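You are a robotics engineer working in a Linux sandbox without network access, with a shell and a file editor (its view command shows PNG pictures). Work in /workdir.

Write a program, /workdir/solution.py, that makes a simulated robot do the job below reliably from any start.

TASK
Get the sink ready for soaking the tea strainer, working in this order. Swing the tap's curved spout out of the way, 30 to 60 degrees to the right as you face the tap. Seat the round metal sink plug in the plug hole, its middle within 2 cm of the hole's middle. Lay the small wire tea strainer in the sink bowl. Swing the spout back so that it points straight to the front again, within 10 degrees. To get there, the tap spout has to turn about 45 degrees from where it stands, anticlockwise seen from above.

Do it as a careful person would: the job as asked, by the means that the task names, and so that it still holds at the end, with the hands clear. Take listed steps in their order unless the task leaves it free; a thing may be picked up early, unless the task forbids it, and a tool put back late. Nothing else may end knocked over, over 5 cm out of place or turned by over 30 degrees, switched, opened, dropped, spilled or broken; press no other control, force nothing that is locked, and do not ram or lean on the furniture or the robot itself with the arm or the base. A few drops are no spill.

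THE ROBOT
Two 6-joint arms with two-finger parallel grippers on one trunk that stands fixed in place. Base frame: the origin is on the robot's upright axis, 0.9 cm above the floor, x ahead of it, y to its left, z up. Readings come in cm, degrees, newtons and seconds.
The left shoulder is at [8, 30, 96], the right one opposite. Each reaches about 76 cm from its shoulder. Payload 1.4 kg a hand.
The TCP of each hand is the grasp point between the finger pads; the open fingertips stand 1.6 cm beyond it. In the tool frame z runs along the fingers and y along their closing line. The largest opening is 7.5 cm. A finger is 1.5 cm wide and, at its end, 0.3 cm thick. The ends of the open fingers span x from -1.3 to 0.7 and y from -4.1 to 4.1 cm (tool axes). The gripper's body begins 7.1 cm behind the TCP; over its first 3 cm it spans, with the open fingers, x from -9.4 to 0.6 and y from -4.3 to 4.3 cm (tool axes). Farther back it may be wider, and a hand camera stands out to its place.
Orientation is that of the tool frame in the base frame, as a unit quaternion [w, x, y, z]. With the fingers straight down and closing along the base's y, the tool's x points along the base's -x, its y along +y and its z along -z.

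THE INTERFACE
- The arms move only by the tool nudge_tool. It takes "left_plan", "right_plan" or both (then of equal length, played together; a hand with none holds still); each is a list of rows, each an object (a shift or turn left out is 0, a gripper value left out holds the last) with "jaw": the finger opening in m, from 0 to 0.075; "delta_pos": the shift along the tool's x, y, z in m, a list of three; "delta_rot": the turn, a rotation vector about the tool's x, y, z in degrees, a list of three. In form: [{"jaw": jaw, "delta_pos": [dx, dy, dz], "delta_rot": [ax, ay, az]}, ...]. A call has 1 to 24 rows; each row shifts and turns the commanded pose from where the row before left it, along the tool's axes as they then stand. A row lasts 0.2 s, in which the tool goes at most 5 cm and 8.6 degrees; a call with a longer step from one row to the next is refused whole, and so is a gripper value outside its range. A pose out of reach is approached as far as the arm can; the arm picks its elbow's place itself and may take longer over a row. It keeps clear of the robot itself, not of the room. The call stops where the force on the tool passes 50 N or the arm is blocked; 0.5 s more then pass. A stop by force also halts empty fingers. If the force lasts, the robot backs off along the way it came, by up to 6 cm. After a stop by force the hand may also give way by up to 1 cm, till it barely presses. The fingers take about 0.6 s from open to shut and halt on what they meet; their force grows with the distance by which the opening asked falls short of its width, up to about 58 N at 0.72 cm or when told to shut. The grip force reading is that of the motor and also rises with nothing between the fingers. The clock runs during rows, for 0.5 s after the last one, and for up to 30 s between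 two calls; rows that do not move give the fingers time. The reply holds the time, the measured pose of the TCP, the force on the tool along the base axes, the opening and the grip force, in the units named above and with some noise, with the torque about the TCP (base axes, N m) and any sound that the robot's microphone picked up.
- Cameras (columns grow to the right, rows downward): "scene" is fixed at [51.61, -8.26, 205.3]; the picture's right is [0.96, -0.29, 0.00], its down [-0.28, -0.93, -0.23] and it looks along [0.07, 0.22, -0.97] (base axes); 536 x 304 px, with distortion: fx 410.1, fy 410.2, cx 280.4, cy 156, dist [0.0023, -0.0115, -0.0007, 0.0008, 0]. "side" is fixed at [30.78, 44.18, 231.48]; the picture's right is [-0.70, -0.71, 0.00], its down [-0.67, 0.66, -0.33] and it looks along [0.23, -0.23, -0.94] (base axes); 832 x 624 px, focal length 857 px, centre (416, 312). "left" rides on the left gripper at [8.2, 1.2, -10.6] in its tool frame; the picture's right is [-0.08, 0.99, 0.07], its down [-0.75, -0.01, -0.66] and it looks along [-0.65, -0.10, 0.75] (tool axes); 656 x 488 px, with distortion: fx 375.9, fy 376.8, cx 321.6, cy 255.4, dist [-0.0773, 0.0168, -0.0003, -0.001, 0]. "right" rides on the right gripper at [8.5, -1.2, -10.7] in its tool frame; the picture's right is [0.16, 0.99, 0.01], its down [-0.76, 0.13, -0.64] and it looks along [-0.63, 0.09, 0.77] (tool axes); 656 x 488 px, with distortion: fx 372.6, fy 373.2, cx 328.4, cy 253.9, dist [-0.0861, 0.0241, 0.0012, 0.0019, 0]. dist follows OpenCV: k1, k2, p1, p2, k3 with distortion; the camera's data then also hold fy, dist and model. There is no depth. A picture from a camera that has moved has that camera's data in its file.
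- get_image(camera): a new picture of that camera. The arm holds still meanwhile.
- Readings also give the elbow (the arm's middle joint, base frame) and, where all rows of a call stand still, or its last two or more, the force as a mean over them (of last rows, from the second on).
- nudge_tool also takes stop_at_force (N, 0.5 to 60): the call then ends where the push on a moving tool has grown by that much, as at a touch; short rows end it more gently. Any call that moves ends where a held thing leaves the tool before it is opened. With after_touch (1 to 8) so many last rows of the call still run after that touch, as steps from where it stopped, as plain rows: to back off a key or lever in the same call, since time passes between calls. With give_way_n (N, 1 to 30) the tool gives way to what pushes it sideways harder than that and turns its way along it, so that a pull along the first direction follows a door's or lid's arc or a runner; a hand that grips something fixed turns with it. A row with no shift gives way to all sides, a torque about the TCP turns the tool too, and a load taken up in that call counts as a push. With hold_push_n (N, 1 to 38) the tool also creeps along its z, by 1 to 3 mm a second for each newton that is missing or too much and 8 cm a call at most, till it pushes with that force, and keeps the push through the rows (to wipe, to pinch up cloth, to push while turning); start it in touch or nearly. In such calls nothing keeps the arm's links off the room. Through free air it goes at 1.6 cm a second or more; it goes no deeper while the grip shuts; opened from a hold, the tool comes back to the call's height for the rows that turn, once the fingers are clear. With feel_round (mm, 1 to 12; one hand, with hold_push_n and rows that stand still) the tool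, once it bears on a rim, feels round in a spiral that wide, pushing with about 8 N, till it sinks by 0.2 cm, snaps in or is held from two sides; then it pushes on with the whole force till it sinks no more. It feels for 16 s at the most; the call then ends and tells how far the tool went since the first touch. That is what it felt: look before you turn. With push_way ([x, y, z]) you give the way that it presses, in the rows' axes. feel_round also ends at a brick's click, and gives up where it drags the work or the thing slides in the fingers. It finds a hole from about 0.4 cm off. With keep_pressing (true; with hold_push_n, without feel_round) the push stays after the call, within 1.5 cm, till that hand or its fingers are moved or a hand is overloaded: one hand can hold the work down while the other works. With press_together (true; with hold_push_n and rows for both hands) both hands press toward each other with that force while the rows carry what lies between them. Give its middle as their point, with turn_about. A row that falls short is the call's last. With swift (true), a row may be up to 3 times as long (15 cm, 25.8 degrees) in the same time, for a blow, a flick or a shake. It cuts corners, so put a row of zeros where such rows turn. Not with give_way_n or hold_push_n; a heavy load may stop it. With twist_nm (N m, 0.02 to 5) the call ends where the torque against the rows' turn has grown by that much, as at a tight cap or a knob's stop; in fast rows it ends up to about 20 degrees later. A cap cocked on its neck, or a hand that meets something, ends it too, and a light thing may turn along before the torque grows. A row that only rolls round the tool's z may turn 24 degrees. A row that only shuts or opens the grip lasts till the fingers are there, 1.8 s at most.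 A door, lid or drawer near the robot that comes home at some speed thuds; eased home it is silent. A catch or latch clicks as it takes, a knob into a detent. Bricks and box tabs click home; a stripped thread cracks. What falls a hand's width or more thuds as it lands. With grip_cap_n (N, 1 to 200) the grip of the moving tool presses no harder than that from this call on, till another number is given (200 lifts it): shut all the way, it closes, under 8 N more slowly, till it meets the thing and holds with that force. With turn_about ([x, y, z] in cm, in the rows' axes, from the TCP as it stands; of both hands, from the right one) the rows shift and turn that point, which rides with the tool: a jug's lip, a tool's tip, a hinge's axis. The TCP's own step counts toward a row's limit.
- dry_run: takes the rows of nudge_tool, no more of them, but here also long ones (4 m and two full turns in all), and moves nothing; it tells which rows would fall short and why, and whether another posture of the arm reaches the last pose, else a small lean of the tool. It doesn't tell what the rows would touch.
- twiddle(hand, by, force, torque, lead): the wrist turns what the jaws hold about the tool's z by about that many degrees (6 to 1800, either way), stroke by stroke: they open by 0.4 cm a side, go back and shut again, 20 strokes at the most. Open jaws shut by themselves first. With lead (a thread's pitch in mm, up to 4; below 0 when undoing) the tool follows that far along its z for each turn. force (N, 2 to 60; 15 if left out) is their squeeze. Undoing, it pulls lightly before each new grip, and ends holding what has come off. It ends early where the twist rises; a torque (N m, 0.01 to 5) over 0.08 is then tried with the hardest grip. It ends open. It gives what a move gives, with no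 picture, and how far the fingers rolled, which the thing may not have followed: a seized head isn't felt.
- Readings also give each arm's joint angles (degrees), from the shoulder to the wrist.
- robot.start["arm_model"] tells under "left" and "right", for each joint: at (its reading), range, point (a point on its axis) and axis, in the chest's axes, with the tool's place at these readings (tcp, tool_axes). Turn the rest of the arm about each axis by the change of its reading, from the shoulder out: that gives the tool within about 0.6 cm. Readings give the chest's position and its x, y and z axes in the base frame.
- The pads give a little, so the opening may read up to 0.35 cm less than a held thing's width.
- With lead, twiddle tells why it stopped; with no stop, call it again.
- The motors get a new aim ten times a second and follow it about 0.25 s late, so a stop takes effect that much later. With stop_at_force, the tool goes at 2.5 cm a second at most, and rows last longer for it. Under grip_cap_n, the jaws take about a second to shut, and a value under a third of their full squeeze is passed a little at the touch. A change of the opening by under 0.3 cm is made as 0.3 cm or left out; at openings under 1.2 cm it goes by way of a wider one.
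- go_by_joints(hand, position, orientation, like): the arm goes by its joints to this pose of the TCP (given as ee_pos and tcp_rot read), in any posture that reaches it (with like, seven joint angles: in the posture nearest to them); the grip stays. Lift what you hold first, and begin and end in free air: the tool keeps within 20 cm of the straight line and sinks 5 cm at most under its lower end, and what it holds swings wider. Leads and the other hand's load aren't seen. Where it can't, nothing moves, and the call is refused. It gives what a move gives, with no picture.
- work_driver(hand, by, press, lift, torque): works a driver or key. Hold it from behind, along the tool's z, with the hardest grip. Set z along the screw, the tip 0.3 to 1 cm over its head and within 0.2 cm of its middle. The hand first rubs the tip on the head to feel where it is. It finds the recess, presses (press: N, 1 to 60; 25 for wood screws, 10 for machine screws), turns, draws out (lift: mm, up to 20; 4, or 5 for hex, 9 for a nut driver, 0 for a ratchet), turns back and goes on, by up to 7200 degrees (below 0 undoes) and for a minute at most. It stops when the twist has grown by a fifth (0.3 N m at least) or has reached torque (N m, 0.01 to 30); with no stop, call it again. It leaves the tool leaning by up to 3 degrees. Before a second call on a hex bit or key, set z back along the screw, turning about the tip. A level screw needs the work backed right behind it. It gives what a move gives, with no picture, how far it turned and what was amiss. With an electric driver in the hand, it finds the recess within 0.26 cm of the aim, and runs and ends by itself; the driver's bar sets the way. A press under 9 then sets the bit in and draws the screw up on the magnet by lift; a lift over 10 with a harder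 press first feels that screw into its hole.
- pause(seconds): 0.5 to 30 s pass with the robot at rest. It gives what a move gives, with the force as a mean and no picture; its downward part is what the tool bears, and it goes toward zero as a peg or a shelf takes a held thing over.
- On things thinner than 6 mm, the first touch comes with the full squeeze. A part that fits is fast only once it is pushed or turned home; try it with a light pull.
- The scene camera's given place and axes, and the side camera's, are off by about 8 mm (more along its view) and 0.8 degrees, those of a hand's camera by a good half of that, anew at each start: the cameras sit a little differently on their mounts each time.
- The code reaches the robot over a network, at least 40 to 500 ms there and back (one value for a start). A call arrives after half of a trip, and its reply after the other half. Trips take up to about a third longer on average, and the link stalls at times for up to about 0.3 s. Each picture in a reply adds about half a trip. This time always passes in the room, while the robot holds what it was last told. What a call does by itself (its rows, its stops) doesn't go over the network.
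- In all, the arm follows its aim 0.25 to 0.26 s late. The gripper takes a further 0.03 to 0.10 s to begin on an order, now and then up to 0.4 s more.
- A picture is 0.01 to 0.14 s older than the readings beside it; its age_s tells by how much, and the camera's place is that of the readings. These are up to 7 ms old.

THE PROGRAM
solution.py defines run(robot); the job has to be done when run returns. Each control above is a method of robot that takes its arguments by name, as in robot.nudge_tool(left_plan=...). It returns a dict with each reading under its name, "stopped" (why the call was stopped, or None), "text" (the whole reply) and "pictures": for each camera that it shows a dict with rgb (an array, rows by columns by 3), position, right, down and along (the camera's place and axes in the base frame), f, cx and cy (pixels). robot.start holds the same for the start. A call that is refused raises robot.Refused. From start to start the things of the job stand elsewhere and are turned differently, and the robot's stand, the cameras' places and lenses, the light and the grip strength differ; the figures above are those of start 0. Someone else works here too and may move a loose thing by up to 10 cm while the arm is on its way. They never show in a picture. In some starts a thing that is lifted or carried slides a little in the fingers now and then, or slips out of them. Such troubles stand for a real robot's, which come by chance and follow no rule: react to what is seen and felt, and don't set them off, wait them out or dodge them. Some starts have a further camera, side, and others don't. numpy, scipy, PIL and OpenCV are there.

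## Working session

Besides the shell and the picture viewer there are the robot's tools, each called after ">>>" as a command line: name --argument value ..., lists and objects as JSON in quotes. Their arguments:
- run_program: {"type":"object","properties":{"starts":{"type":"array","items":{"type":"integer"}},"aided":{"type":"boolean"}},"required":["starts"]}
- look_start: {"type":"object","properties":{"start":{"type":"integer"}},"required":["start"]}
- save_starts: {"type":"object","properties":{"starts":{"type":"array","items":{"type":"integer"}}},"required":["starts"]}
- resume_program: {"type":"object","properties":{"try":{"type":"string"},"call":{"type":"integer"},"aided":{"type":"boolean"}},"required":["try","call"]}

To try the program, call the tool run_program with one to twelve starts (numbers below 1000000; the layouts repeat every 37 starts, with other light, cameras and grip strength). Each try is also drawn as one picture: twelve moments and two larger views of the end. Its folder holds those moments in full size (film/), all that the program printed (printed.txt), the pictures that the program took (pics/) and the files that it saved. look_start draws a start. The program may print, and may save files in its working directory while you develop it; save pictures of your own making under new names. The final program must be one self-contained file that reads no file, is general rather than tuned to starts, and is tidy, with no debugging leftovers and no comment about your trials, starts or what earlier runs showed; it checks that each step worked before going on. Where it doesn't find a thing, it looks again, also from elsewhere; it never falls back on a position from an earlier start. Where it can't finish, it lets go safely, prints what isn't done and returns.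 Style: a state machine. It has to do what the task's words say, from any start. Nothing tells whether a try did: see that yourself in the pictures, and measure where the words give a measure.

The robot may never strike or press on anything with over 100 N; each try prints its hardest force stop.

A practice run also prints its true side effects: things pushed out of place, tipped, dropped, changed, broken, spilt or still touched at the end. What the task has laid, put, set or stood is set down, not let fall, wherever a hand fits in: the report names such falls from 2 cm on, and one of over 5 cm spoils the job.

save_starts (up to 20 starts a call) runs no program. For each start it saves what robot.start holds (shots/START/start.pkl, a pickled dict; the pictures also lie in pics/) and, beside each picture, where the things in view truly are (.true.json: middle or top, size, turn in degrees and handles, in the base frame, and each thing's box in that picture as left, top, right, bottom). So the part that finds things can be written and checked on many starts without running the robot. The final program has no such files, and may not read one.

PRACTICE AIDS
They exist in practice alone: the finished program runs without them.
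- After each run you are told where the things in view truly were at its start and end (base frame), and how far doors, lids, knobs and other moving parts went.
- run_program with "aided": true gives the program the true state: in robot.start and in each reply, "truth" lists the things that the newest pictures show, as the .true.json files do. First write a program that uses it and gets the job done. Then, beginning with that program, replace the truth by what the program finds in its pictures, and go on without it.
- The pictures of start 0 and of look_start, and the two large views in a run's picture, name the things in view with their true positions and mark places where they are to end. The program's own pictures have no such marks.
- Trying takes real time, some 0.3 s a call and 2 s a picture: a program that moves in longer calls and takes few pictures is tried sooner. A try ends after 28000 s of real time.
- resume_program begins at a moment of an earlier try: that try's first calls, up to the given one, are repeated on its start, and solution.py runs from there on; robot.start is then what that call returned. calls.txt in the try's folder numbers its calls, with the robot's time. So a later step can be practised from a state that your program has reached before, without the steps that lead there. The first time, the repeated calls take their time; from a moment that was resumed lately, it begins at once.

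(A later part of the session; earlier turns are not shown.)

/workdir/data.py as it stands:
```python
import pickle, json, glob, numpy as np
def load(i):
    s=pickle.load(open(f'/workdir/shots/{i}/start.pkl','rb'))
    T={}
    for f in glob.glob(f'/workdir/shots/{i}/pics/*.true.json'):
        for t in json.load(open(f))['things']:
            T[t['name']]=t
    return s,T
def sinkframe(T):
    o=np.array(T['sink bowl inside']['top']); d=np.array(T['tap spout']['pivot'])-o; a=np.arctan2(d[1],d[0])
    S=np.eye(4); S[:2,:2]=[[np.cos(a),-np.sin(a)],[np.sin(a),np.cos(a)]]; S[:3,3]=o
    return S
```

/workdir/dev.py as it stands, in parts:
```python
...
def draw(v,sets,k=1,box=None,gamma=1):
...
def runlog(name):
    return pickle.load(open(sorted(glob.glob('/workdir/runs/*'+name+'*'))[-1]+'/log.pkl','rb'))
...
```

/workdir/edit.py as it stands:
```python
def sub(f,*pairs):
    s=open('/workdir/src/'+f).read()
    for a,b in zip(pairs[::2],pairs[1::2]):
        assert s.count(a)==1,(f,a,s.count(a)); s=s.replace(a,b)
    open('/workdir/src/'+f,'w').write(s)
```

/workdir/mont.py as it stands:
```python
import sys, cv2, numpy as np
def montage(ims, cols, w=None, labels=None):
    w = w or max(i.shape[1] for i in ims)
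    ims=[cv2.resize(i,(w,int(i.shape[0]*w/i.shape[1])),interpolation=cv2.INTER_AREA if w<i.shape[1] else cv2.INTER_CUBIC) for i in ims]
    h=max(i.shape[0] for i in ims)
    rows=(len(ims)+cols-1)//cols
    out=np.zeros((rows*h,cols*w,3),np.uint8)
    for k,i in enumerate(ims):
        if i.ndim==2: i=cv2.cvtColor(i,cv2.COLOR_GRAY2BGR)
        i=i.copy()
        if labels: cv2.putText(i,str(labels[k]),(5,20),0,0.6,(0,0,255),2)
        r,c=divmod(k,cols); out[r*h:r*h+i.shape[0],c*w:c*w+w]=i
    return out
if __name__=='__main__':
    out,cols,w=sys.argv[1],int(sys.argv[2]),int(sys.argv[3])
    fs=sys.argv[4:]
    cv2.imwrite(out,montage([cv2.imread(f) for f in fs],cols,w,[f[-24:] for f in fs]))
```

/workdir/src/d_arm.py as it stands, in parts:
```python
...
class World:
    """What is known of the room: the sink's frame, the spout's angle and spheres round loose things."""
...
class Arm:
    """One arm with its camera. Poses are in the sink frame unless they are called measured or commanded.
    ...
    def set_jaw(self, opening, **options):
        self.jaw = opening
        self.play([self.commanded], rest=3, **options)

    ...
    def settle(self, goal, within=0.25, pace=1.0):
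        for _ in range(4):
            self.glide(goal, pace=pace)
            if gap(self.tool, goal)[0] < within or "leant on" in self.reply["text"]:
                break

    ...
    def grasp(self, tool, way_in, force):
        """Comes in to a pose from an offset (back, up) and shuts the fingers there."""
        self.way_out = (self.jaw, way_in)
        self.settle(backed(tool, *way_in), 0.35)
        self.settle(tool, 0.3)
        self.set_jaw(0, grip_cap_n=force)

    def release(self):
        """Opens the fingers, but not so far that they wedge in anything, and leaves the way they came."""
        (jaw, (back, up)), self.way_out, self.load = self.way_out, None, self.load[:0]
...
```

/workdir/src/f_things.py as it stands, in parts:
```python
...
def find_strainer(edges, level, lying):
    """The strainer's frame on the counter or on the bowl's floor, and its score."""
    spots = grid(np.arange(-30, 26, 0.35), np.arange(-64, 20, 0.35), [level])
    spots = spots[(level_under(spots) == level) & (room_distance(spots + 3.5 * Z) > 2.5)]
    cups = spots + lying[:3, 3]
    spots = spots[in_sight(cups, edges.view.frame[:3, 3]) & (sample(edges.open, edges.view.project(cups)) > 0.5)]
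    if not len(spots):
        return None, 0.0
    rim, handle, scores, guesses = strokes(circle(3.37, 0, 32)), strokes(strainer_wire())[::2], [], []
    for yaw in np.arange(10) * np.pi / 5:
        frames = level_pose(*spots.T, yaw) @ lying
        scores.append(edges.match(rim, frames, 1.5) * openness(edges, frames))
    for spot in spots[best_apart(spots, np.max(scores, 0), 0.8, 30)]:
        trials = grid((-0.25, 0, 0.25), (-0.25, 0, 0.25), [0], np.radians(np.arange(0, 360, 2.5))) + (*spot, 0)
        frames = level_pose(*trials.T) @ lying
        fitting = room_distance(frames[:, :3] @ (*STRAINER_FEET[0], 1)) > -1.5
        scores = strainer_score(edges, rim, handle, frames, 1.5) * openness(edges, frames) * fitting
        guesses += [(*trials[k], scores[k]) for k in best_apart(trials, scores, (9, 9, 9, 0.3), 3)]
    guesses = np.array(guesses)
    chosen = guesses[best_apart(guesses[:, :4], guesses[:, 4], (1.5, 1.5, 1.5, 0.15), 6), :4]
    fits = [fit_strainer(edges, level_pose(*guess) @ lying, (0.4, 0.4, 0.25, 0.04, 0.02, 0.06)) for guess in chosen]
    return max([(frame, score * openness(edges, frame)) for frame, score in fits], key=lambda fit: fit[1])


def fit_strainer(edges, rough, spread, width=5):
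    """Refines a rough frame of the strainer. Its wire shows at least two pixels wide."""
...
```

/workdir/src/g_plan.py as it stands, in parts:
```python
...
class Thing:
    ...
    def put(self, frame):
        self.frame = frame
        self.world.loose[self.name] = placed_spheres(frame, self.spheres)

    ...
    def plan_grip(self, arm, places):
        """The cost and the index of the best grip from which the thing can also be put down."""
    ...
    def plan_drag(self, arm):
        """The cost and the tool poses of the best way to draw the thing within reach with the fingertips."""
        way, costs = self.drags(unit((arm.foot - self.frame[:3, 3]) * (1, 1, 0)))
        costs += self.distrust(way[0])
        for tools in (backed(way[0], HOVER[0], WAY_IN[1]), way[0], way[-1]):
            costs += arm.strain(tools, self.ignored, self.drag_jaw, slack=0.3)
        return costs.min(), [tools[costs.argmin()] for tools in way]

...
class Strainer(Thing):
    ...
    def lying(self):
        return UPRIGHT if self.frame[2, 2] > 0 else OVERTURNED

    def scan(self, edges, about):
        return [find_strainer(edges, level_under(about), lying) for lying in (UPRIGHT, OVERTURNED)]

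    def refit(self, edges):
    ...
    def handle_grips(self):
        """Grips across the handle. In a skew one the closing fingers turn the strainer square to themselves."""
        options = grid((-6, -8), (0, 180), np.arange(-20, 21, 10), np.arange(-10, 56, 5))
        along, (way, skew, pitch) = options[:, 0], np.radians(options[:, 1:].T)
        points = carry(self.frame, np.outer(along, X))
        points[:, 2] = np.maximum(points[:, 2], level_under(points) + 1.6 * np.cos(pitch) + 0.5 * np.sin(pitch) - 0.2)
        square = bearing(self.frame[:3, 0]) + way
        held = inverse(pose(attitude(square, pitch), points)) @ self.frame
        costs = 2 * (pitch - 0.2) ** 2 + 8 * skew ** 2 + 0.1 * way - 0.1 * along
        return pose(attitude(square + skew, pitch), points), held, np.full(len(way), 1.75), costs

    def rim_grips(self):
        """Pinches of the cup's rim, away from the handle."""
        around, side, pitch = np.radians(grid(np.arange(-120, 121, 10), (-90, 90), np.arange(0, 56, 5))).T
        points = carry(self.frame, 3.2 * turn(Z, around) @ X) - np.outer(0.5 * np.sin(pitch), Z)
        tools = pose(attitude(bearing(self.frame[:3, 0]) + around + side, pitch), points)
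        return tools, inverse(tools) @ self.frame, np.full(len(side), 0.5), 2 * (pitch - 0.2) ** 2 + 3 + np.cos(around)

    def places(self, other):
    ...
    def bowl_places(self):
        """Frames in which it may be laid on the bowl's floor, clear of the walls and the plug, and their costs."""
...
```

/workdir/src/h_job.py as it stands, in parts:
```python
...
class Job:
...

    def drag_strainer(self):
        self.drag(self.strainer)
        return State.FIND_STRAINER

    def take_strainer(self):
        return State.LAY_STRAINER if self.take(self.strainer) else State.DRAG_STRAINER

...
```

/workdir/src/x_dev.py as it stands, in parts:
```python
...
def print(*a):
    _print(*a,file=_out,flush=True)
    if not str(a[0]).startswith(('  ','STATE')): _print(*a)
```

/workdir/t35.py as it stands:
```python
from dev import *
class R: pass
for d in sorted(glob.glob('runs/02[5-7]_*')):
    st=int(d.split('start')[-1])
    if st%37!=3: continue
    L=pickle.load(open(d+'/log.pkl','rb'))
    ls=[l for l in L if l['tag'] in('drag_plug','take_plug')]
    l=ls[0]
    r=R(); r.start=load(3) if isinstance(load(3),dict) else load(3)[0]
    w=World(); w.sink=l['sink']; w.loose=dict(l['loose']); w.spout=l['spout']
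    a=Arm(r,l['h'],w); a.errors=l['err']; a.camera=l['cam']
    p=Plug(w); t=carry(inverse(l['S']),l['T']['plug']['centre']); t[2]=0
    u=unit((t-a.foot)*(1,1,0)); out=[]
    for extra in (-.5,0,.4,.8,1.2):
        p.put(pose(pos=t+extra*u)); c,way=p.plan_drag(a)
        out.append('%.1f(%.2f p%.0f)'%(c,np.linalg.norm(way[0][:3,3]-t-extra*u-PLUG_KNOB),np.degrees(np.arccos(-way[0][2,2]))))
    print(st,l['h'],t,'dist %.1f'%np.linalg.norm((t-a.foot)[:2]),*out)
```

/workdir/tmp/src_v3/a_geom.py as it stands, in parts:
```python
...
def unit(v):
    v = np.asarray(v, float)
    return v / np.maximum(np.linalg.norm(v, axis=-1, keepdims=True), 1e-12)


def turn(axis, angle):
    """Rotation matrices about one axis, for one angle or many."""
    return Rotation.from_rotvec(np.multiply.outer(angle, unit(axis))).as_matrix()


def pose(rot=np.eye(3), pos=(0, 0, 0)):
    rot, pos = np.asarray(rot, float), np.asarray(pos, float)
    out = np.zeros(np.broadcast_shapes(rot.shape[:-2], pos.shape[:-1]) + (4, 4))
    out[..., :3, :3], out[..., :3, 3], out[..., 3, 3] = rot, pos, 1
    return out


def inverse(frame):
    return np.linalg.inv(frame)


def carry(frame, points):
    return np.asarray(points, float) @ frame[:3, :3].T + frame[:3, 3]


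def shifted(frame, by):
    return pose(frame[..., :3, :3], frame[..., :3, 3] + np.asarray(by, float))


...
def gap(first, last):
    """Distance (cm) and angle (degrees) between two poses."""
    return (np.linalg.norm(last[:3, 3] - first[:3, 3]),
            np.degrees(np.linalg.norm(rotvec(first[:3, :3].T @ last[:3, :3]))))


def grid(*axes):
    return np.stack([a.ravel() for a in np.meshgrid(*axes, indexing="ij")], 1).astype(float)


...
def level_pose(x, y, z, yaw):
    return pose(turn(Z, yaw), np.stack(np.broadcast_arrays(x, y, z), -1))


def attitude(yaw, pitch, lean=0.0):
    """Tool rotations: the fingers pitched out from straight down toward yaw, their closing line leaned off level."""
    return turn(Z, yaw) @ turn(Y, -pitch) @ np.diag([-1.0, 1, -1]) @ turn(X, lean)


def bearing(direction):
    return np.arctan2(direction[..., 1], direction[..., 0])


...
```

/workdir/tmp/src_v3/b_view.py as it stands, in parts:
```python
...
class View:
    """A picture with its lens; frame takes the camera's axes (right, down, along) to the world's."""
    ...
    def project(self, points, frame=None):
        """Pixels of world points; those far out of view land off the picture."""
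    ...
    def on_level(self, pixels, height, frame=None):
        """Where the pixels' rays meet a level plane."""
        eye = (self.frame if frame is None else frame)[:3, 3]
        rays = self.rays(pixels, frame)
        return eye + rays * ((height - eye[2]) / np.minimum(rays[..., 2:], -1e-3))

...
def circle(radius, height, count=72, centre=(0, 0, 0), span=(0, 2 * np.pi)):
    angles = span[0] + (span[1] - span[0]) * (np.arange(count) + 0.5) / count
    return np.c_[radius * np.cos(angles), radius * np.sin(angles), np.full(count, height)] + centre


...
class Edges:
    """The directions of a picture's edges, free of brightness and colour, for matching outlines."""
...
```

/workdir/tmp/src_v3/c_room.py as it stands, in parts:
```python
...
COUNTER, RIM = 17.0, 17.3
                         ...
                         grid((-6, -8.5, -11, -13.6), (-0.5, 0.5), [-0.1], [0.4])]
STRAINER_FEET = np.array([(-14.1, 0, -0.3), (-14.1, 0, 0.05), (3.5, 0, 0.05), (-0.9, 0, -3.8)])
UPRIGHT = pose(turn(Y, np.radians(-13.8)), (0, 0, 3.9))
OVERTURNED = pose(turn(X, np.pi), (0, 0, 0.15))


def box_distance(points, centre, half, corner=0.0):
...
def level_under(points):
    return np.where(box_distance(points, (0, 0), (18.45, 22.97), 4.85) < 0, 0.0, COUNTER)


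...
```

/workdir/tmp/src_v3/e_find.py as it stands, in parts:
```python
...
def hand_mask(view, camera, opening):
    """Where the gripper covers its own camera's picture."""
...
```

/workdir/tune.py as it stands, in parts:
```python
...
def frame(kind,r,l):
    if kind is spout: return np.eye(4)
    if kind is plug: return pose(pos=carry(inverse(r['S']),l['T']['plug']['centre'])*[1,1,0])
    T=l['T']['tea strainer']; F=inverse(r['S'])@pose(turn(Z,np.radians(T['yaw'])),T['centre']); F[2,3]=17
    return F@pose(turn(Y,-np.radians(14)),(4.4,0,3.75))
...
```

```bash
cd /workdir && cat > t36.py <<'EOF'
from dev import *
L=runlog('028_start2091'); ims=[]
for i in (10,11,12,21,25,27):
    l=L[i]; v=View(l['pic']); v.frame=l['true']@l['cam']; c=v.project(carry(inverse(l['S']),l['T']['tea strainer']['centre']))
    ims.append(cv2.resize(draw(v,[],1,(c[0]-210,c[1]-170,c[0]+210,c[1]+170)),(420,340)))
cv2.imwrite('tmp/m.png',montage(ims,3))
EOF
python t36.py; sed -n '/look 27/,$p' runs/028_start2091/trace.txt | cut -c1-170 | head -30
```

```text
   look 27 0.00 [ -7.9 -38.8  27.8] y-71 p50 l1
   FOUND fit 0.37 (array([ -1.1, -37.3,  19.6]), -143, 1) truth (array([ -1.1, -37.1,  19.7]), -138, 3)
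     settle l t253 [ -8.  -40.1  23.5] y-73 p50 l-0 lag [-0.  -0.4 -0.5] F [8. 1. 4.] w 2.98 0.0 cl5.1 
     settle l t254 [ -8.  -40.2  23.9] y-73 p50 l-0 lag [-0.  -0.3 -0.3] F [-6. -0. -0.] w 2.98 0.2 cl5.5 
     settle l t256 [ -7.7 -40.8  21.2] y-73 p50 l0 lag [-0.1 -0.4 -1. ] F [-2.  1.  1.] w 2.98 0.1 cl2.7 
     set_jaw l t258 [ -7.9 -41.1  20.9] y-74 p50 l-0 lag [-0.1 -0.1 -0.6] F [-4.  1. -1.] w 0.51 28.5 cl2.4 
STATE lay_strainer
     glide l t260 [ -8.  -41.   22.8] y-73 p50 l-0 lag [ 0.2 -0.1  0.1] F [-7. -1. -2.] w 0.51 27.3 cl4.5 
     travel l t271 [ -0.8 -15.1   7.2] y-71 p47 l0 lag [-0.2  0.  -0.5] F [0. 0. 1.] w 0.51 27.9 cl3.7 
   look 28 0.65 [ -0.8 -15.1   7.1] y-71 p47 l0
     settle l t272 [ -0.5 -15.    5.7] y-71 p47 l1 lag [-0.6 -0.3 -1.1] F [-0.  1.  2.] w 0.51 27.9 cl3.7 
     settle l t274 [ -0.9 -15.1   5.2] y-71 p47 l-0 lag [-0.5 -0.2 -0.6] F [-3. -2.  1.] w 0.51 27.9 cl3.6 
     settle l t275 [ -0.9 -15.1   5.2] y-71 p47 l-0 lag [-0.5  0.   0.4] F [ 3.  1. -2.] w 0.51 27.7 cl3.6 
     settle l t276 [ -0.9 -15.    4.4] y-70 p47 l-0 lag [-0.4  0.  -0.7] F [ 0. -0.  2.] w 0.49 27.2 cl3.7 
     glide l t279 [ -1.2 -14.7   3.7] y-70 p46 l-1 lag [-0. -0.  0.] F [ 1. -1.  0.] w 0.49 27.2 cl3.8 
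     release l t281 [ -1.2 -14.7   3.7] y-70 p46 l-1 lag [-0. -0.  0.] F [-2. -2.  0.] w 3.0 0.1 cl3.8 
     release l t282 [ -1.7 -13.5   8.9] y-70 p46 l-1 lag [0.2 0.3 1.4] F [ 1. -1. -2.] w 3.0 0.1 cl5.6 
STATE find_strainer
     travel l t286 [ 6.4 -6.5 14.4] y-56 p30 l36 lag [ 0.1 -0.2  0.9] F [ 4.  3. -2.] w 7.47 0.0 cl6.6 
   look 29 0.63 [ 6.1 -6.5 14.2] y-56 p30 l36
   FOUND str 0.58 (array([ 2.4, -9.6,  2.8]), -100, 1) truth (array([ 2.4, -9.8,  2.9]), -99, 3)
STATE check_plug
     travel l t290 [ 4.4  2.9 15.9] y-40 p29 l34 lag [-0.4  0.1  0.7] F [ 4.  2. -1.] w 7.47 0.0 cl8.5 
   look 30 0.56 [ 4.3  2.7 15.9] y-40 p29 l34
   FOUND plug 0.67 [ 3.1 -0.2  0. ] truth (array([ 3.1, -0.3, -0. ]), 0)
STATE swing_back
     travel l t297 [-7.6 -5.5 41.5] y91 p-14 l-50 lag [-0.3 -0.3  0.2] F [4. 2. 2.] w 7.47 0.0 cl15.0 
   look 31 0.82 [-7.8 -5.3 41. ] y91 p-14 l-50
   FOUND spout 0.35 45.0 truth 45.6
     travel l t304 [  5.4 -17.3  39.8] y40 p95 l-0 lag [ 0.  -0.2 -0.2] F [-12.   0.  -3.] w 7.47 0.0 cl7.7 
```

View /workdir/tmp/m.png

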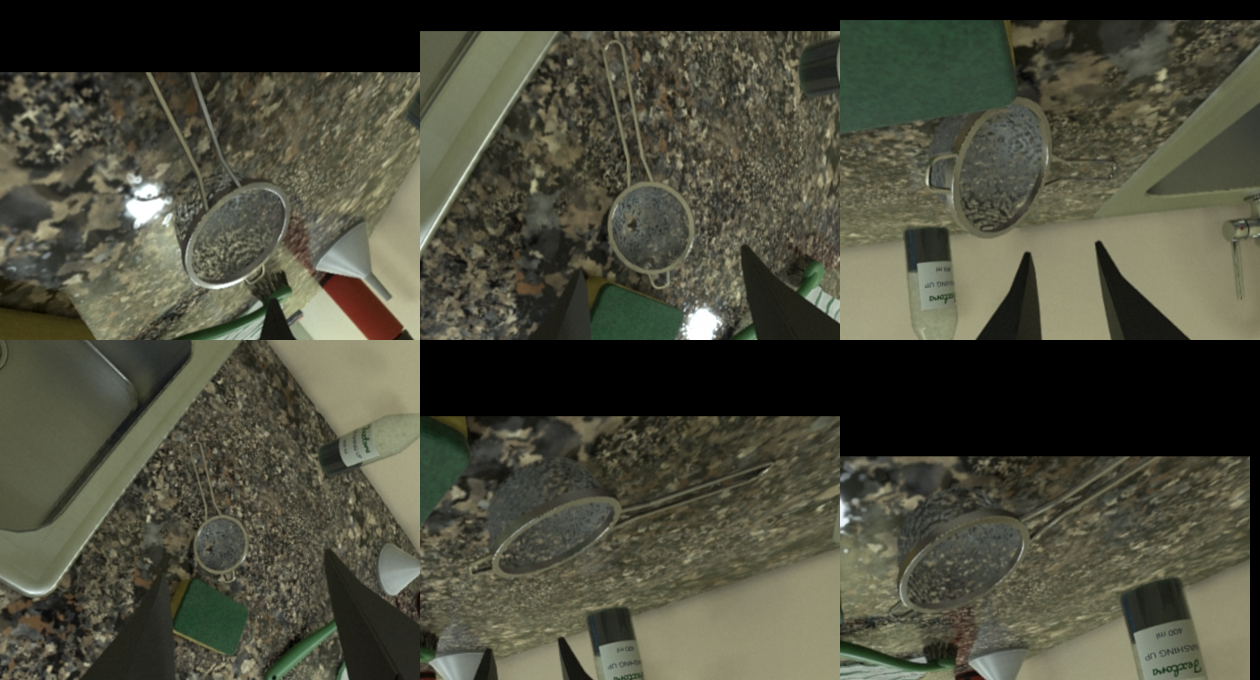

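```bash
cd /workdir; cat > t37.py <<'EOF'
from dev import *
ims=[]
for d in sorted(glob.glob('runs/0[12][0-9]_*')):
    if int(d[5:8])<15: continue
    try: L=pickle.load(open(d+'/log.pkl','rb'))
    except Exception: continue
    for i,l in enumerate(L):
        if l['tag']=='lay_strainer' and l['w']<1.2 and l['S'] is not None and 'tea strainer' in l['T']:
            t=l['T']['tea strainer']; p=L[i-1]; tp=p['T']['tea strainer']
            R=l['true'][:3,:3]; Rp=p['true'][:3,:3]
            rel=(np.degrees(bearing(R[:,1]))-(t['yaw']-np.degrees(bearing(l['S'][:3,0])))+180)%360-180
            print(d[5:],'w',l['w'],'tilt',t['tilt'],'closing vs axis %.0f'%rel,'pitch now %.0f before %.0f'%(np.degrees(np.arccos(-R[2,2])),np.degrees(np.arccos(-Rp[2,2]))),'z %.1f'%carry(inverse(l['S']),t['centre'])[2])
            if len(ims)<6: ims.append(cv2.resize(View(l['pic']).rgb[:,:,::-1],(420,312)))
cv2.imwrite('tmp/m.png',montage(ims,3))
EOF
python t37.py
```

```text
015_start25 w 0.59 tilt 7 closing vs axis 147 pitch now 55 before 55 z 20.7
015_start4 w 0.59 tilt 19 closing vs axis -59 pitch now 52 before 55 z 7.4
019_start1 w 0.62 tilt 2 closing vs axis 146 pitch now 50 before 49 z 5.4
019_start30 w 0.41 tilt 28 closing vs axis -132 pitch now 44 before 45 z 22.8
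020_start31 w 0.48 tilt 4 closing vs axis 62 pitch now 46 before 44 z 5.8
020_start35 w 0.59 tilt 12 closing vs axis -68 pitch now 46 before 45 z 5.6
020_start36 w 0.51 tilt 1 closing vs axis 33 pitch now 39 before 39 z 21.2
020_start6 w 0.59 tilt 5 closing vs axis -50 pitch now 50 before 50 z 4.5
020_start7 w 0.65 tilt 20 closing vs axis -60 pitch now 45 before 46 z 6.6
020_start8 w 0.55 tilt 12 closing vs axis 102 pitch now 50 before 44 z 4.9
021_start12 w 0.69 tilt 20 closing vs axis -76 pitch now 49 before 51 z 5.9
021_start18 w 0.4 tilt 8 closing vs axis 93 pitch now 51 before 45 z 5.2
021_start26 w 0.35 tilt 9 closing vs axis 88 pitch now 49 before 45 z 5.5
021_start27 w 0.62 tilt 2 closing vs axis -42 pitch now 50 before 50 z 5.4
021_start31 w 0.51 tilt 7 closing vs axis 76 pitch now 45 before 44 z 4.6
023_start2000 w 0.6 tilt 3 closing vs axis 140 pitch now 49 before 52 z 21.5
023_start2002 w 0.24 tilt 15 closing vs axis -55 pitch now 50 before 55 z 6.0
023_start2005 w 0.56 tilt 16 closing vs axis -43 pitch now 44 before 46 z 5.3
023_start2010 w 0.22 tilt 22 closing vs axis -59 pitch now 49 before 51 z 5.0
023_start2023 w 0.64 tilt 2 closing vs axis 147 pitch now 55 before 55 z 20.9
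023_start2025 w 0.6 tilt 12 closing vs axis -77 pitch now 49 before 51 z 4.7
023_start2033 w 0.53 tilt 13 closing vs axis -65 pitch now 45 before 45 z 5.1
028_start2091 w 0.51 tilt 3 closing vs axis 118 pitch now 47 before 50 z 5.6
```

View /workdir/tmp/m.png

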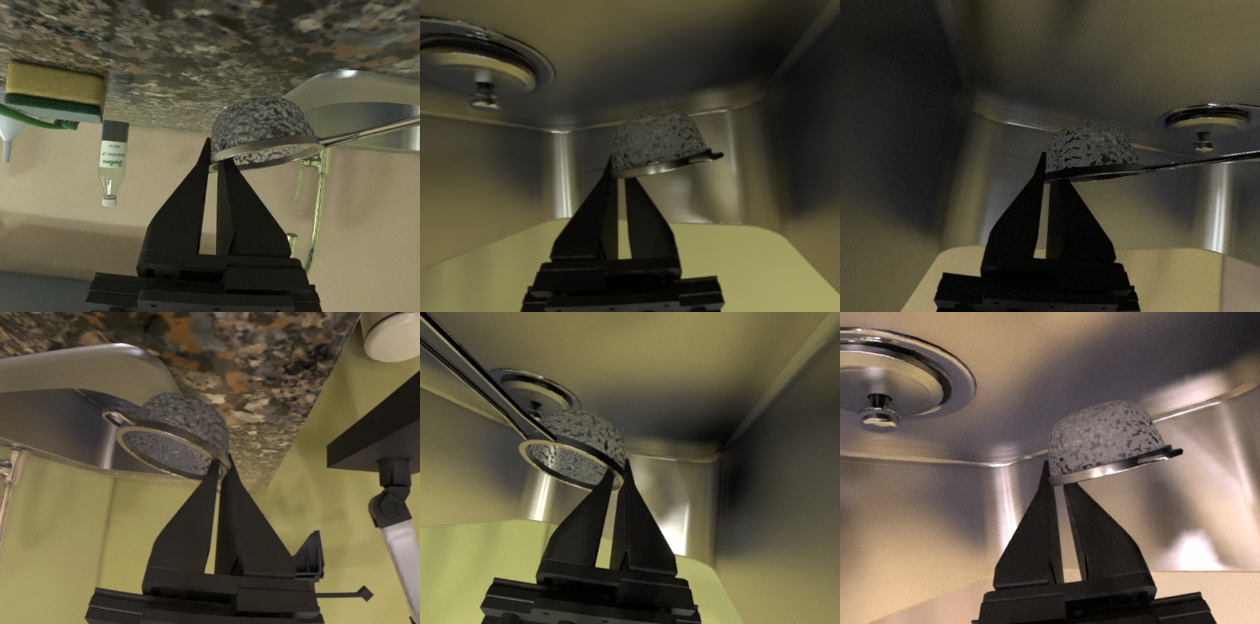

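```bash
cd /workdir && cat > t38.py <<'EOF'
from dev import *
class R: pass
def rim(tilts,pmax):
    def rim_grips(self):
        around, side, pitch, tilt = np.radians(grid(np.arange(-120, 121, 10), (-90, 90), np.arange(0, pmax, 5), tilts)).T
        points = carry(self.frame, 3.2 * turn(Z, around) @ X) - np.outer(0.5 * np.sin(pitch), Z)
        rots=turn(Z,bearing(self.frame[:3, 0]) + around + side)@turn(X,tilt*np.sign(side))@attitude(0*pitch,pitch)
        tools = pose(rots, points)
        assert ((rots[:,:,2]*(turn(Z,bearing(self.frame[:3,0])+around)@X)).sum(1)<1e-6).all()
        return tools, inverse(tools) @ self.frame, np.full(len(side), 0.5), 2 * (pitch - 0.2) ** 2 + 3 + np.cos(around)+5*tilt**2
    return rim_grips
for name in ('028_start2091','023_start2002','023_start2005','023_start2033','021_start20'):
    L=runlog(name); i=[k for k,l in enumerate(L) if l['tag'] in('drag_strainer','take_strainer') and l['found']][0]; l=L[i]
    r=R(); r.start=load(3) if isinstance(load(3),dict) else load(3)[0]
    w=World(); w.sink=l['sink']; w.loose=dict(l['loose']); w.spout=l['spout']
    a=Arm(r,l['h'],w); a.errors=l['err']; a.camera=l['cam']
    s=Strainer(w); F=l['found'][0][1]; u=unit((F[:3,3]-a.foot)*(1,1,0))
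    print(name,l['h'],'dist %.1f'%np.linalg.norm((F[:3,3]-a.foot)[:2]))
    for tilts,pmax in (([0],56),([0],71),([0,12,24],56),([0,12,24],66)):
        Strainer.rim_grips=rim(tilts,pmax); out=[]
        for extra in (-4,-2,0,2,4,6):
            s.put(shifted(F,extra*u)); c,k=s.plan_grip(a,s.bowl_places()); out.append('%.1f'%c)
        print('  ',tilts,pmax,*out)
EOF
export OMP_NUM_THREADS=1 OPENBLAS_NUM_THREADS=1; time python t38.py
```

```text
028_start2091 left dist 68.7
   [0] 56 4.0 7.5 inf inf inf inf
   [0] 71 4.0 7.5 inf inf inf inf
   [0, 12, 24] 56 4.0 5.1 5.4 7.7 inf inf
   [0, 12, 24] 66 4.0 5.1 5.4 7.7 18.6 inf
023_start2002 left dist 67.7
   [0] 56 3.9 5.0 5.6 inf inf inf
   [0] 71 3.9 5.0 6.0 8.2 12.7 inf
   [0, 12, 24] 56 3.4 4.0 4.6 6.0 10.3 inf
   [0, 12, 24] 66 3.4 4.0 4.6 6.0 6.8 11.4
023_start2005 left dist 63.0
   [0] 56 3.0 3.1 3.2 5.0 8.3 inf
   [0] 71 3.0 3.1 3.2 5.0 8.3 inf
   [0, 12, 24] 56 3.0 3.1 3.2 3.6 4.4 5.2
   [0, 12, 24] 66 3.0 3.1 3.2 3.6 4.4 5.2
023_start2033 left dist 60.4
   [0] 56 2.2 3.2 3.3 3.7 4.5 7.5
   [0] 71 2.2 3.2 3.3 3.7 4.5 7.5
   [0, 12, 24] 56 2.2 3.2 3.3 3.7 4.3 4.8
   [0, 12, 24] 66 2.2 3.2 3.3 3.7 4.3 4.8
021_start20 left dist 54.6
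   [0] 56 1.3 1.4 1.8 2.2 3.0 3.1
   [0] 71 1.3 1.4 1.8 2.2 3.0 3.1
   [0, 12, 24] 56 1.3 1.4 1.8 2.2 3.0 3.1
   [0, 12, 24] 66 1.3 1.4 1.8 2.2 3.0 3.1
real	0m37.462s
user	0m36.283s
sys	0m1.124s
```

```bash
cd /workdir && for s in 028_start2334 028_start2371 028_start2408 027_start2112 027_start2186; do echo $s; grep -A16 -m1 "STATE drag_plug" runs/$s/trace.txt | sed -n '7,17p' | grep -v "travel\|release" | cut -c1-150; done; sed -n 47,48p runs/028_start2112/trace.txt | cut -c1-150
```

```text
028_start2334
   FOUND plug 0.75 [ 1.7 18.   0. ] truth (array([ 1.8, 18.1, -0.1]), 0)
   drag right 39.1 [ 1.3 16.9  2.7] y102 p50 l-47
     settle r t66 [ 1.  16.   5.4] y102 p50 l-48 lag [-0.1  0.2 -0.6] F [-8.  1.  3.] w 3.44 0.1 cl1.9 
     settle r t68 [ 1.6 16.9  3.4] y102 p50 l-48 lag [-0.4  0.4 -1.3] F [-10.   1.   4.] w 3.44 0.0 cl0.6 
     settle r t69 [ 1.6 17.   3.4] y102 p50 l-48 lag [-0.6  0.5 -2. ] F [-6. -1.  3.] w 3.44 0.1 cl0.6 
     settle r t70 [ 1.6 17.1  3.2] y101 p51 l-49 lag [-1.   0.6 -2.6] F [-10.   0.   4.] w 3.42 0.0 cl0.3 
     settle r t72 [ 1.6 17.1  3.3] y102 p50 l-48 lag [-1.4  0.7 -3.1] F [ 2. -1.  2.] w 3.42 0.1 cl0.5 
     set_jaw r t74 [ 1.4 17.1  2.9] y102 p50 l-48 lag [-1.2  0.5 -2.7] F [ 3. -0.  1.] w 2.13 14.5 cl0.3 
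     glide r t78 [1.6 8.5 3.1] y103 p50 l-48 lag [-0.3 -0.6 -0. ] F [ 6. -1. -1.] w 1.98 14.3 cl1.8  the right forearm leant on something, up to 14 N
028_start2371
   FOUND plug 0.66 [ 1.9 18.1  0. ] truth (array([ 1.8, 18.1, -0.1]), 0)
   drag right 39.2 [ 1.5 17.   2.7] y102 p50 l-47
     settle r t69 [ 1.1 16.   5.2] y102 p50 l-47 lag [-0.   0.1 -0.6] F [-8.  0.  2.] w 3.31 0.1 cl2.1 
     settle r t71 [ 1.8 17.   3.5] y102 p50 l-49 lag [-0.3  0.3 -1.4] F [-8.  0.  3.] w 3.31 0.0 cl0.6 
     settle r t72 [ 1.8 17.1  3.4] y101 p50 l-48 lag [-0.7  0.5 -2.1] F [-2. -1.  3.] w 3.31 0.0 cl0.5 
     settle r t74 [ 1.7 17.2  3.3] y101 p51 l-49 lag [-1.3  0.5 -2.8] F [ 7. -2.  1.] w 3.27 0.1 cl0.2 
     settle r t75 [ 1.7 17.1  3.4] y102 p50 l-49 lag [-1.   0.6 -2.7] F [-0.  0.  2.] w 3.31 0.0 cl0.5 
     set_jaw r t78 [ 1.6 17.   3.1] y102 p50 l-48 lag [-0.9  0.6 -2.4] F [-5.  1.  3.] w 1.9 14.6 cl0.5 
     glide r t82 [2.  8.2 2.9] y103 p50 l-48 lag [-0.  -0.5  0.8] F [ 8. -1. -4.] w 1.86 14.1 cl1.6  the right forearm leant on something, up to 13 N
028_start2408
   FOUND plug 0.67 [ 1.8 18.1  0. ] truth (array([ 1.8, 18.1, -0.1]), 0)
   drag right 37.0 [ 1.4 17.   2.7] y91 p55 l-39
     settle r t63 [ 1.2 16.3  6.1] y91 p56 l-40 lag [-0.2 -0.1 -0.8] F [-6.  2.  1.] w 3.43 0.0 cl2.4 
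     settle r t64 [ 1.  16.   5.2] y91 p55 l-39 lag [-0.1  0.  -0.8] F [ 7. -1. -2.] w 3.43 0.0 cl2.0 
     settle r t66 [ 1.5 17.1  3.2] y90 p56 l-40 lag [-0.4  0.1 -1.3] F [-7.  0.  4.] w 3.43 0.0 cl0.5 
     settle r t67 [ 1.6 17.1  3.2] y90 p56 l-40 lag [-1.   0.3 -2.5] F [-8.  1.  5.] w 3.43 0.2 cl0.3 
     settle r t68 [ 1.7 17.2  3.4] y90 p57 l-40 lag [-0.3  0.3 -0.3] F [-0.  0.  0.] w 3.43 0.2 cl0.5 
     settle r t70 [ 1.6 17.2  3.3] y90 p56 l-40 lag [-0.7  0.3 -1.3] F [-2.  1.  2.] w 3.43 0.0 cl0.6 
     set_jaw r t72 [ 1.4 17.1  3. ] y91 p56 l-40 lag [-0.5  0.2 -0.9] F [ 5. -1. -0.] w 2.07 14.7 cl0.3 
     glide r t76 [1.8 8.2 2.7] y91 p56 l-40 lag [ 0.  -0.3  0.9] F [ 6. -1. -2.] w 2.07 15.3 cl1.0  the right forearm leant on something, up to 16 N
027_start2112
   FOUND plug 0.50 [ 1.8 17.5  0. ] truth (array([ 1.8, 18.1, -0.1]), 0)
   drag right 32.3 [ 1.4 16.6  2.6] y91 p55 l-39
     settle r t64 [ 1.2 15.7  5.7] y90 p56 l-40 lag [ 0.   0.1 -0.6] F [-10.   0.   3.] w 3.57 0.0 cl2.2 
     settle r t65 [ 1.2 15.7  5.5] y90 p56 l-40 lag [-0.1  0.3 -0.8] F [-7.  0.  2.] w 3.57 0.1 cl2.2 
     settle r t67 [ 1.6 16.6  3.3] y90 p56 l-40 lag [-0.4  0.4 -1.5] F [-6. -1.  2.] w 3.57 0.0 cl0.8 
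     settle r t68 [ 1.7 16.8  3.4] y90 p56 l-40 lag [-1.1  0.5 -2.8] F [-1. -0.  3.] w 3.57 0.0 cl0.3 
     settle r t70 [ 1.7 16.9  3.5] y90 p57 l-41 lag [-0.5  0.4 -0.8] F [11. -1. -4.] w 3.54 0.0 cl0.6 
     settle r t71 [ 1.6 16.9  3.3] y90 p57 l-41 lag [-1.   0.3 -1.9] F [ 6. -1. -1.] w 3.54 0.0 cl0.6 
     set_jaw r t74 [ 1.5 16.7  3.4] y90 p56 l-40 lag [-0.8  0.4 -2. ] F [-6.  1.  2.] w 1.97 14.8 cl0.9 
     glide r t76 [-0.3 16.   3.2] y90 p55 l-39 lag [0. 0. 0.] F [ 0.  0. -0.] w 0.0 8.1 cl0.4 stopped in row 5 (right hand): the held thing left the t
027_start2186
   FOUND plug 0.72 [ 1.8 17.6  0. ] truth (array([ 1.8, 18.1, -0.1]), 0)
   drag right 36.0 [ 1.4 16.6  2.6] y103 p48 l-47
     settle r t72 [ 1.  15.7  5. ] y103 p48 l-46 lag [ 0.1  0.1 -0.3] F [-10.   0.   2.] w 3.44 0.0 cl2.1 
     settle r t74 [ 1.3 15.9  5.5] y103 p48 l-47 lag [-0.1  0.2 -0.3] F [-16.   2.   4.] w 3.44 0.1 cl2.4 
     settle r t76 [ 1.9 16.8  3.6] y102 p50 l-49 lag [-0.6  0.4 -1.6] F [ 6. -2.  0.] w 3.44 0.1 cl0.6 
     settle r t77 [ 1.9 16.8  3.4] y102 p50 l-48 lag [-1.   0.7 -2.4] F [-5. -1.  4.] w 3.42 0.0 cl0.5 
     settle r t79 [ 1.8 16.9  3.5] y102 p50 l-48 lag [-1.1  0.8 -2.7] F [ 3. -2.  2.] w 3.44 0.2 cl0.3 
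     settle r t80 [ 1.8 16.8  3.5] y102 p49 l-48 lag [-1.9  1.  -4.4] F [ 1. -1.  4.] w 3.42 0.1 cl-0.4 
     set_jaw r t82 [ 1.7 16.8  3.3] y102 p49 l-48 lag [-1.8  0.9 -4.2] F [-4. -1.  5.] w 1.81 9.8 cl0.3 
     glide r t87 [2.2 8.8 4.2] y102 p50 l-50 lag [-0.5 -0.7 -0.4] F [ 8. -1. -4.] w 1.08 9.2 cl2.4  the right forearm leant on something, up to 6 N
     glide r t72 [ 0.2 15.5  2.7] y102 p49 l-47 lag [0. 0. 0.] F [-1.  1. -1.] w 0.0 0.1 cl0.4 stopped in row 5 (right hand): the held thing left the 
Setback in drag_plug: the right arm was stopped: stopped in row 5 (right hand): the held thing left the tool; the commanded pose is now the measured o
```

```bash
cd /workdir && cp -r src tmp/src_v4 && python - <<'EOF'
from edit import sub
sub('g_plan.py','''        """Pinches of the cup's rim, away from the handle."""
        around, side, pitch = np.radians(grid(np.arange(-120, 121, 10), (-90, 90), np.arange(0, 56, 5))).T
        points = carry(self.frame, 3.2 * turn(Z, around) @ X) - np.outer(0.5 * np.sin(pitch), Z)
        tools = pose(attitude(bearing(self.frame[:3, 0]) + around + side, pitch), points)
        return tools, inverse(tools) @ self.frame, np.full(len(side), 0.5), 2 * (pitch - 0.2) ** 2 + 3 + np.cos(around)
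''','''        """Pinches of the cup's rim, away from the handle; the fingers may slope inward with the cup's wall."""
        options = grid(np.arange(-120, 121, 10), (-90, 90), np.arange(0, 66, 5), (0, 12, 24))
        around, side, pitch, slope = np.radians(options.T)
        points = carry(self.frame, 3.2 * turn(Z, around) @ X) - np.outer(0.5 * np.sin(pitch), Z)
        wall = turn(Z, bearing(self.frame[:3, 0]) + around + side) @ turn(X, np.sign(side) * slope)
        tools = pose(wall @ attitude(0, pitch), points)
        costs = 2 * (pitch - 0.2) ** 2 + 3 + np.cos(around) + 10 * (slope - 0.1) ** 2
        return tools, inverse(tools) @ self.frame, np.full(len(side), 0.5), costs
''','slack=0.3','slack=0.6')
sub('d_arm.py','''        """Comes in to a pose from an offset (back, up) and shuts the fingers there."""
''','''        """Comes in to a pose from an offset (back, up), narrower if a finger is held up, and shuts the fingers."""
''','''        self.settle(tool, 0.3)
        self.set_jaw(0''','''        self.settle(tool, 0.3)
        if gap(self.tool, tool)[0] > 0.4:
            self.set_jaw(0.7 * self.jaw)
            self.settle(tool, 0.3)
        self.set_jaw(0''')
EOF
sed -i "s/runs\/02\[5-7\]_\*/runs\/028_*/" t35.py
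export OMP_NUM_THREADS=1 OPENBLAS_NUM_THREADS=1; time python t35.py
```

```text
2112 right [ 1.79 18.06  0.  ] dist 74.6 29.2(0.95 p65) 36.7(1.35 p65) 47.5(1.35 p65) inf(0.70 p50) inf(0.70 p50)
2334 right [ 1.79 18.06  0.  ] dist 74.4 27.7(0.95 p64) 35.2(1.35 p65) 45.6(1.35 p66) inf(0.70 p50) inf(0.70 p50)
2371 right [ 1.79 18.06  0.  ] dist 74.4 26.8(0.95 p64) 34.0(1.15 p65) 41.9(1.35 p65) inf(0.70 p50) inf(0.70 p50)
2408 right [ 1.79 18.06  0.  ] dist 74.6 25.4(0.95 p63) 32.2(1.15 p65) 39.0(1.35 p66) inf(0.70 p50) inf(0.70 p50)
real	0m46.446s
user	0m42.692s
sys	0m3.606s
```

```bash
cd /workdir && python - <<'EOF'
from edit import sub
sub('c_room.py','''STRAINER_FEET = np.array([(-14.1, 0, -0.3), (-14.1, 0, 0.05), (3.5, 0, 0.05), (-0.9, 0, -3.8)])
''','''STRAINER_FEET = np.r_[grid([-14], (-0.6, 0.6), (-0.3, 0.05)), circle(3.5, 0.05, 12), [(-0.9, 0, -3.8)]]
''','''OVERTURNED = pose(turn(X, np.pi), (0, 0, 0.15))
''','''OVERTURNED = pose(turn(X, np.pi), (0, 0, 0.15))
ON_A_SIDE = pose(turn(Y, np.radians(-12)) @ turn(X, np.radians([-60, 60])), (0, 0, 3.5))
''')
sub('g_plan.py','''        return UPRIGHT if self.frame[2, 2] > 0 else OVERTURNED
''','''        return max((UPRIGHT, OVERTURNED, *ON_A_SIDE), key=lambda lying: lying[2, :3] @ self.frame[2, :3])
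''','''        return [find_strainer(edges, level_under(about), lying) for lying in (UPRIGHT, OVERTURNED)]
''','''        fits = [find_strainer(edges, level_under(about), lying) for lying in (UPRIGHT, OVERTURNED)]
        if self.missed_at is not None or max(score for _, score in fits) < 0.42:
            fits += [find_strainer(edges, level_under(about), lying) for lying in ON_A_SIDE]
        return fits
''','''        return pose(attitude(square + skew, pitch), points), held, np.full(len(way), 1.75), costs
''','''        widths = np.full(len(way), 1.78 * abs(self.frame[2, 2]))
        return pose(attitude(square + skew, pitch), points), held, widths, costs
''')
sub('f_things.py','''    fits = [fit_strainer(edges, level_pose(*guess) @ lying, (0.4, 0.4, 0.25, 0.04, 0.02, 0.06)) for guess in chosen]
''','''    spread = (0.4, 0.4, 0.25, 0.04 + 0.1 * abs(lying[2, 1]), 0.02, 0.06)
    fits = [fit_strainer(edges, level_pose(*guess) @ lying, spread) for guess in chosen]
''')
EOF
cat > t39.py <<'EOF'
from dev import *
from multiprocessing import Pool
def one(a):
    name,i=a; l=runlog(name)[i]; v=View(l['pic']); v.frame=l['true']@l['cam']; e=Edges(v,hand_mask(v,l['cam'],l['w']))
    t=l['T']['tea strainer']; c=carry(inverse(l['S']),t['centre']); out=[]; t0=time.time()
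    lev=COUNTER if v.on_level(np.array([320.,200]),COUNTER)[1]<-22 else 0.
    for ly in (UPRIGHT,OVERTURNED,*ON_A_SIDE):
        f,s=find_strainer(e,lev,ly)
        out.append('%.2f(%.1f r%.0f z%.1f)'%(s,np.linalg.norm((carry(f,(-4.75,0,-1))-c)[:2]),np.degrees(np.arctan2(f[2,1],f[2,2])),f[2,3]-lev) if f is not None else '-')
    return ' '.join([name,str(i),l['tag'][:4],'lev %d tilt %d'%(lev,t['tilt']),*out,'%.0fs'%(time.time()-t0)])
if __name__=='__main__':
    for r in Pool(2).imap(one,[('028_start2091',i) for i in (8,9,11,12,13,14,15,16,17,18,19,20,21,22,23,24,26,29)]): print(r)
EOF
export OMP_NUM_THREADS=1 OPENBLAS_NUM_THREADS=1; time python t39.py
```

```text
028_start2091 8 find lev 17 tilt 0 0.66(0.3 r1 z3.8) 0.37(1.8 r-172 z0.3) 0.39(28.0 r-79 z4.1) 0.39(1.1 r52 z3.4) 5s
028_start2091 9 find lev 17 tilt 0 0.64(0.1 r0 z3.8) 0.36(2.1 r-179 z0.4) 0.29(23.8 r-62 z3.1) 0.30(0.9 r63 z3.6) 4s
028_start2091 11 find lev 17 tilt 54 0.60(0.3 r9 z4.3) 0.37(1.7 r-174 z0.6) 0.26(6.6 r-65 z2.8) 0.77(0.8 r49 z4.4) 5s
028_start2091 12 take lev 17 tilt 54 0.22(17.1 r-3 z3.8) 0.20(7.8 r178 z0.7) 0.34(26.3 r-52 z2.7) 0.50(1.0 r55 z3.6) 5s
028_start2091 13 find lev 17 tilt 54 0.22(27.8 r-0 z3.8) 0.34(29.7 r176 z0.5) 0.35(27.2 r-62 z3.8) 0.73(0.8 r55 z3.7) 4s
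028_start2091 14 find lev 17 tilt 54 0.30(33.4 r-2 z4.0) 0.33(1.7 r-173 z0.2) 0.28(34.1 r-80 z3.2) 0.61(0.6 r50 z4.0) 5s
028_start2091 15 find lev 17 tilt 54 0.27(25.3 r4 z3.7) 0.36(29.7 r177 z0.1) 0.25(31.6 r-63 z3.4) 0.28(24.5 r62 z3.4) 4s
028_start2091 16 find lev 17 tilt 54 0.36(23.9 r-1 z4.0) 0.30(26.1 r-177 z0.1) 0.24(23.1 r-56 z3.9) 0.29(31.2 r47 z3.4) 4s
028_start2091 17 find lev 0 tilt 54 0.27(38.5 r-2 z3.8) 0.27(32.7 r-172 z0.2) 0.23(39.1 r-55 z3.1) 0.26(38.4 r42 z3.7) 4s
028_start2091 18 find lev 0 tilt 54 0.21(28.0 r1 z4.0) 0.22(28.0 r175 z0.0) 0.19(25.7 r-73 z3.0) 0.22(28.3 r66 z3.3) 3s
028_start2091 19 find lev 0 tilt 54 0.27(37.3 r-2 z3.9) 0.27(25.8 r180 z0.5) 0.31(31.2 r-56 z3.3) 0.33(32.3 r63 z3.2) 4s
028_start2091 20 find lev 17 tilt 54 0.23(13.0 r5 z3.8) 0.37(29.6 r175 z0.3) 0.30(32.8 r-46 z3.1) 0.86(0.6 r54 z4.0) 4s
028_start2091 21 find lev 17 tilt 54 0.51(0.3 r11 z3.7) 0.47(1.4 r-168 z0.4) 0.30(32.4 r-60 z3.3) 0.67(0.8 r54 z3.6) 5s
028_start2091 22 find lev 17 tilt 54 0.41(0.2 r-1 z3.8) 0.34(38.6 r179 z0.3) 0.32(31.4 r-70 z3.5) 0.83(0.9 r54 z3.7) 4s
028_start2091 23 take lev 17 tilt 54 0.22(2.4 r-3 z3.9) 0.23(8.3 r178 z0.1) 0.35(28.5 r-37 z3.2) 0.51(0.6 r56 z3.7) 5s
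028_start2091 24 find lev 17 tilt 3 0.58(0.1 r-1 z3.6) 0.39(27.9 r175 z0.1) 0.31(32.3 r-53 z3.5) 0.31(0.7 r88 z3.8) 4s
028_start2091 26 find lev 17 tilt 3 0.67(0.1 r2 z3.9) 0.40(26.4 r174 z0.4) 0.26(12.0 r-50 z3.8) 0.28(31.5 r57 z3.6) 4s
028_start2091 29 find lev 0 tilt 3 0.58(0.1 r1 z3.7) 0.42(2.0 r-170 z0.5) 0.17(2.2 r-78 z3.4) 0.21(1.7 r44 z3.1) 3s
real	0m39.221s
user	1m14.586s
sys	0m2.538s
```

```bash
cd /workdir && python - <<'EOF'
from edit import sub
sub('c_room.py','''ON_A_SIDE = pose(turn(Y, np.radians(-12)) @ turn(X, np.radians([-60, 60])), (0, 0, 3.5))
''','''LYINGS = (UPRIGHT, OVERTURNED, *pose(turn(Y, np.radians(-12)) @ turn(X, np.radians([-57, 57])), (0, 0, 3.7)))
''')
sub('g_plan.py','max((UPRIGHT, OVERTURNED, *ON_A_SIDE), key','max(LYINGS, key','''        fits = [find_strainer(edges, level_under(about), lying) for lying in (UPRIGHT, OVERTURNED)]
        if self.missed_at is not None or max(score for _, score in fits) < 0.42:
            fits += [find_strainer(edges, level_under(about), lying) for lying in ON_A_SIDE]
        return fits
''','''        return [find_strainer(edges, level_under(about), lying) for lying in LYINGS]
''')
EOF
cat > t39.py <<'EOF'
from dev import *
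from multiprocessing import Pool
def one(d):
    res=[]
    for i,l in enumerate(pickle.load(open(d+'/log.pkl','rb'))):
        if l['tag']!='find_strainer' or not l['found'] or l['S'] is None or 'tea strainer' not in l['T']: continue
        v=View(l['pic']); v.frame=l['true']@l['cam']; e=Edges(v,hand_mask(v,l['cam'],l['w']))
        t=l['T']['tea strainer']; c=carry(inverse(l['S']),t['centre']); lev=COUNTER*(l['found'][0][1][2,3]>10)
        fs=[find_strainer(e,lev,ly) for ly in LYINGS]
        res.append((d[5:],i,t['tilt'],[s for f,s in fs],[np.linalg.norm((carry(f,(-4.75,0,-1))-c)[:2]) if f is not None else 99 for f,s in fs]))
    return res
if __name__=='__main__':
    R=sum(Pool(2).map(one,sorted(glob.glob('runs/02[1357]_*'))),[]); pickle.dump(R,open('tmp/ly.pkl','wb')); print(len(R))
    for n,i,t,s,e in R:
        s=np.array(s); k=s.argmax()
        if (k>=2 and s[k]>.37) or (s[k]>.37 and np.sort(s)[-2]>s[k]-.08): print(n,i,t,s,np.round(e,1))
EOF
export OMP_NUM_THREADS=1 OPENBLAS_NUM_THREADS=1; time python t39.py
```

```text
108
021_start15 19 3 [0.63 0.39 0.21 0.64] [ 0.3  1.5 10.4  0.5]
021_start17 13 3 [0.54 0.31 0.27 0.48] [ 0.2  2.5 30.5  0.3]
021_start26 15 0 [0.67 0.38 0.67 0.19] [ 0.2  0.9  0.4 28.1]
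025_start2035 9 0 [0.61 0.41 0.31 0.54] [0.2 1.5 8.6 0.1]
025_start2040 8 0 [0.47 0.37 0.27 0.42] [ 0.3 27.2 27.6  0.5]
real	3m53.030s
user	7m11.142s
sys	0m8.866s
```

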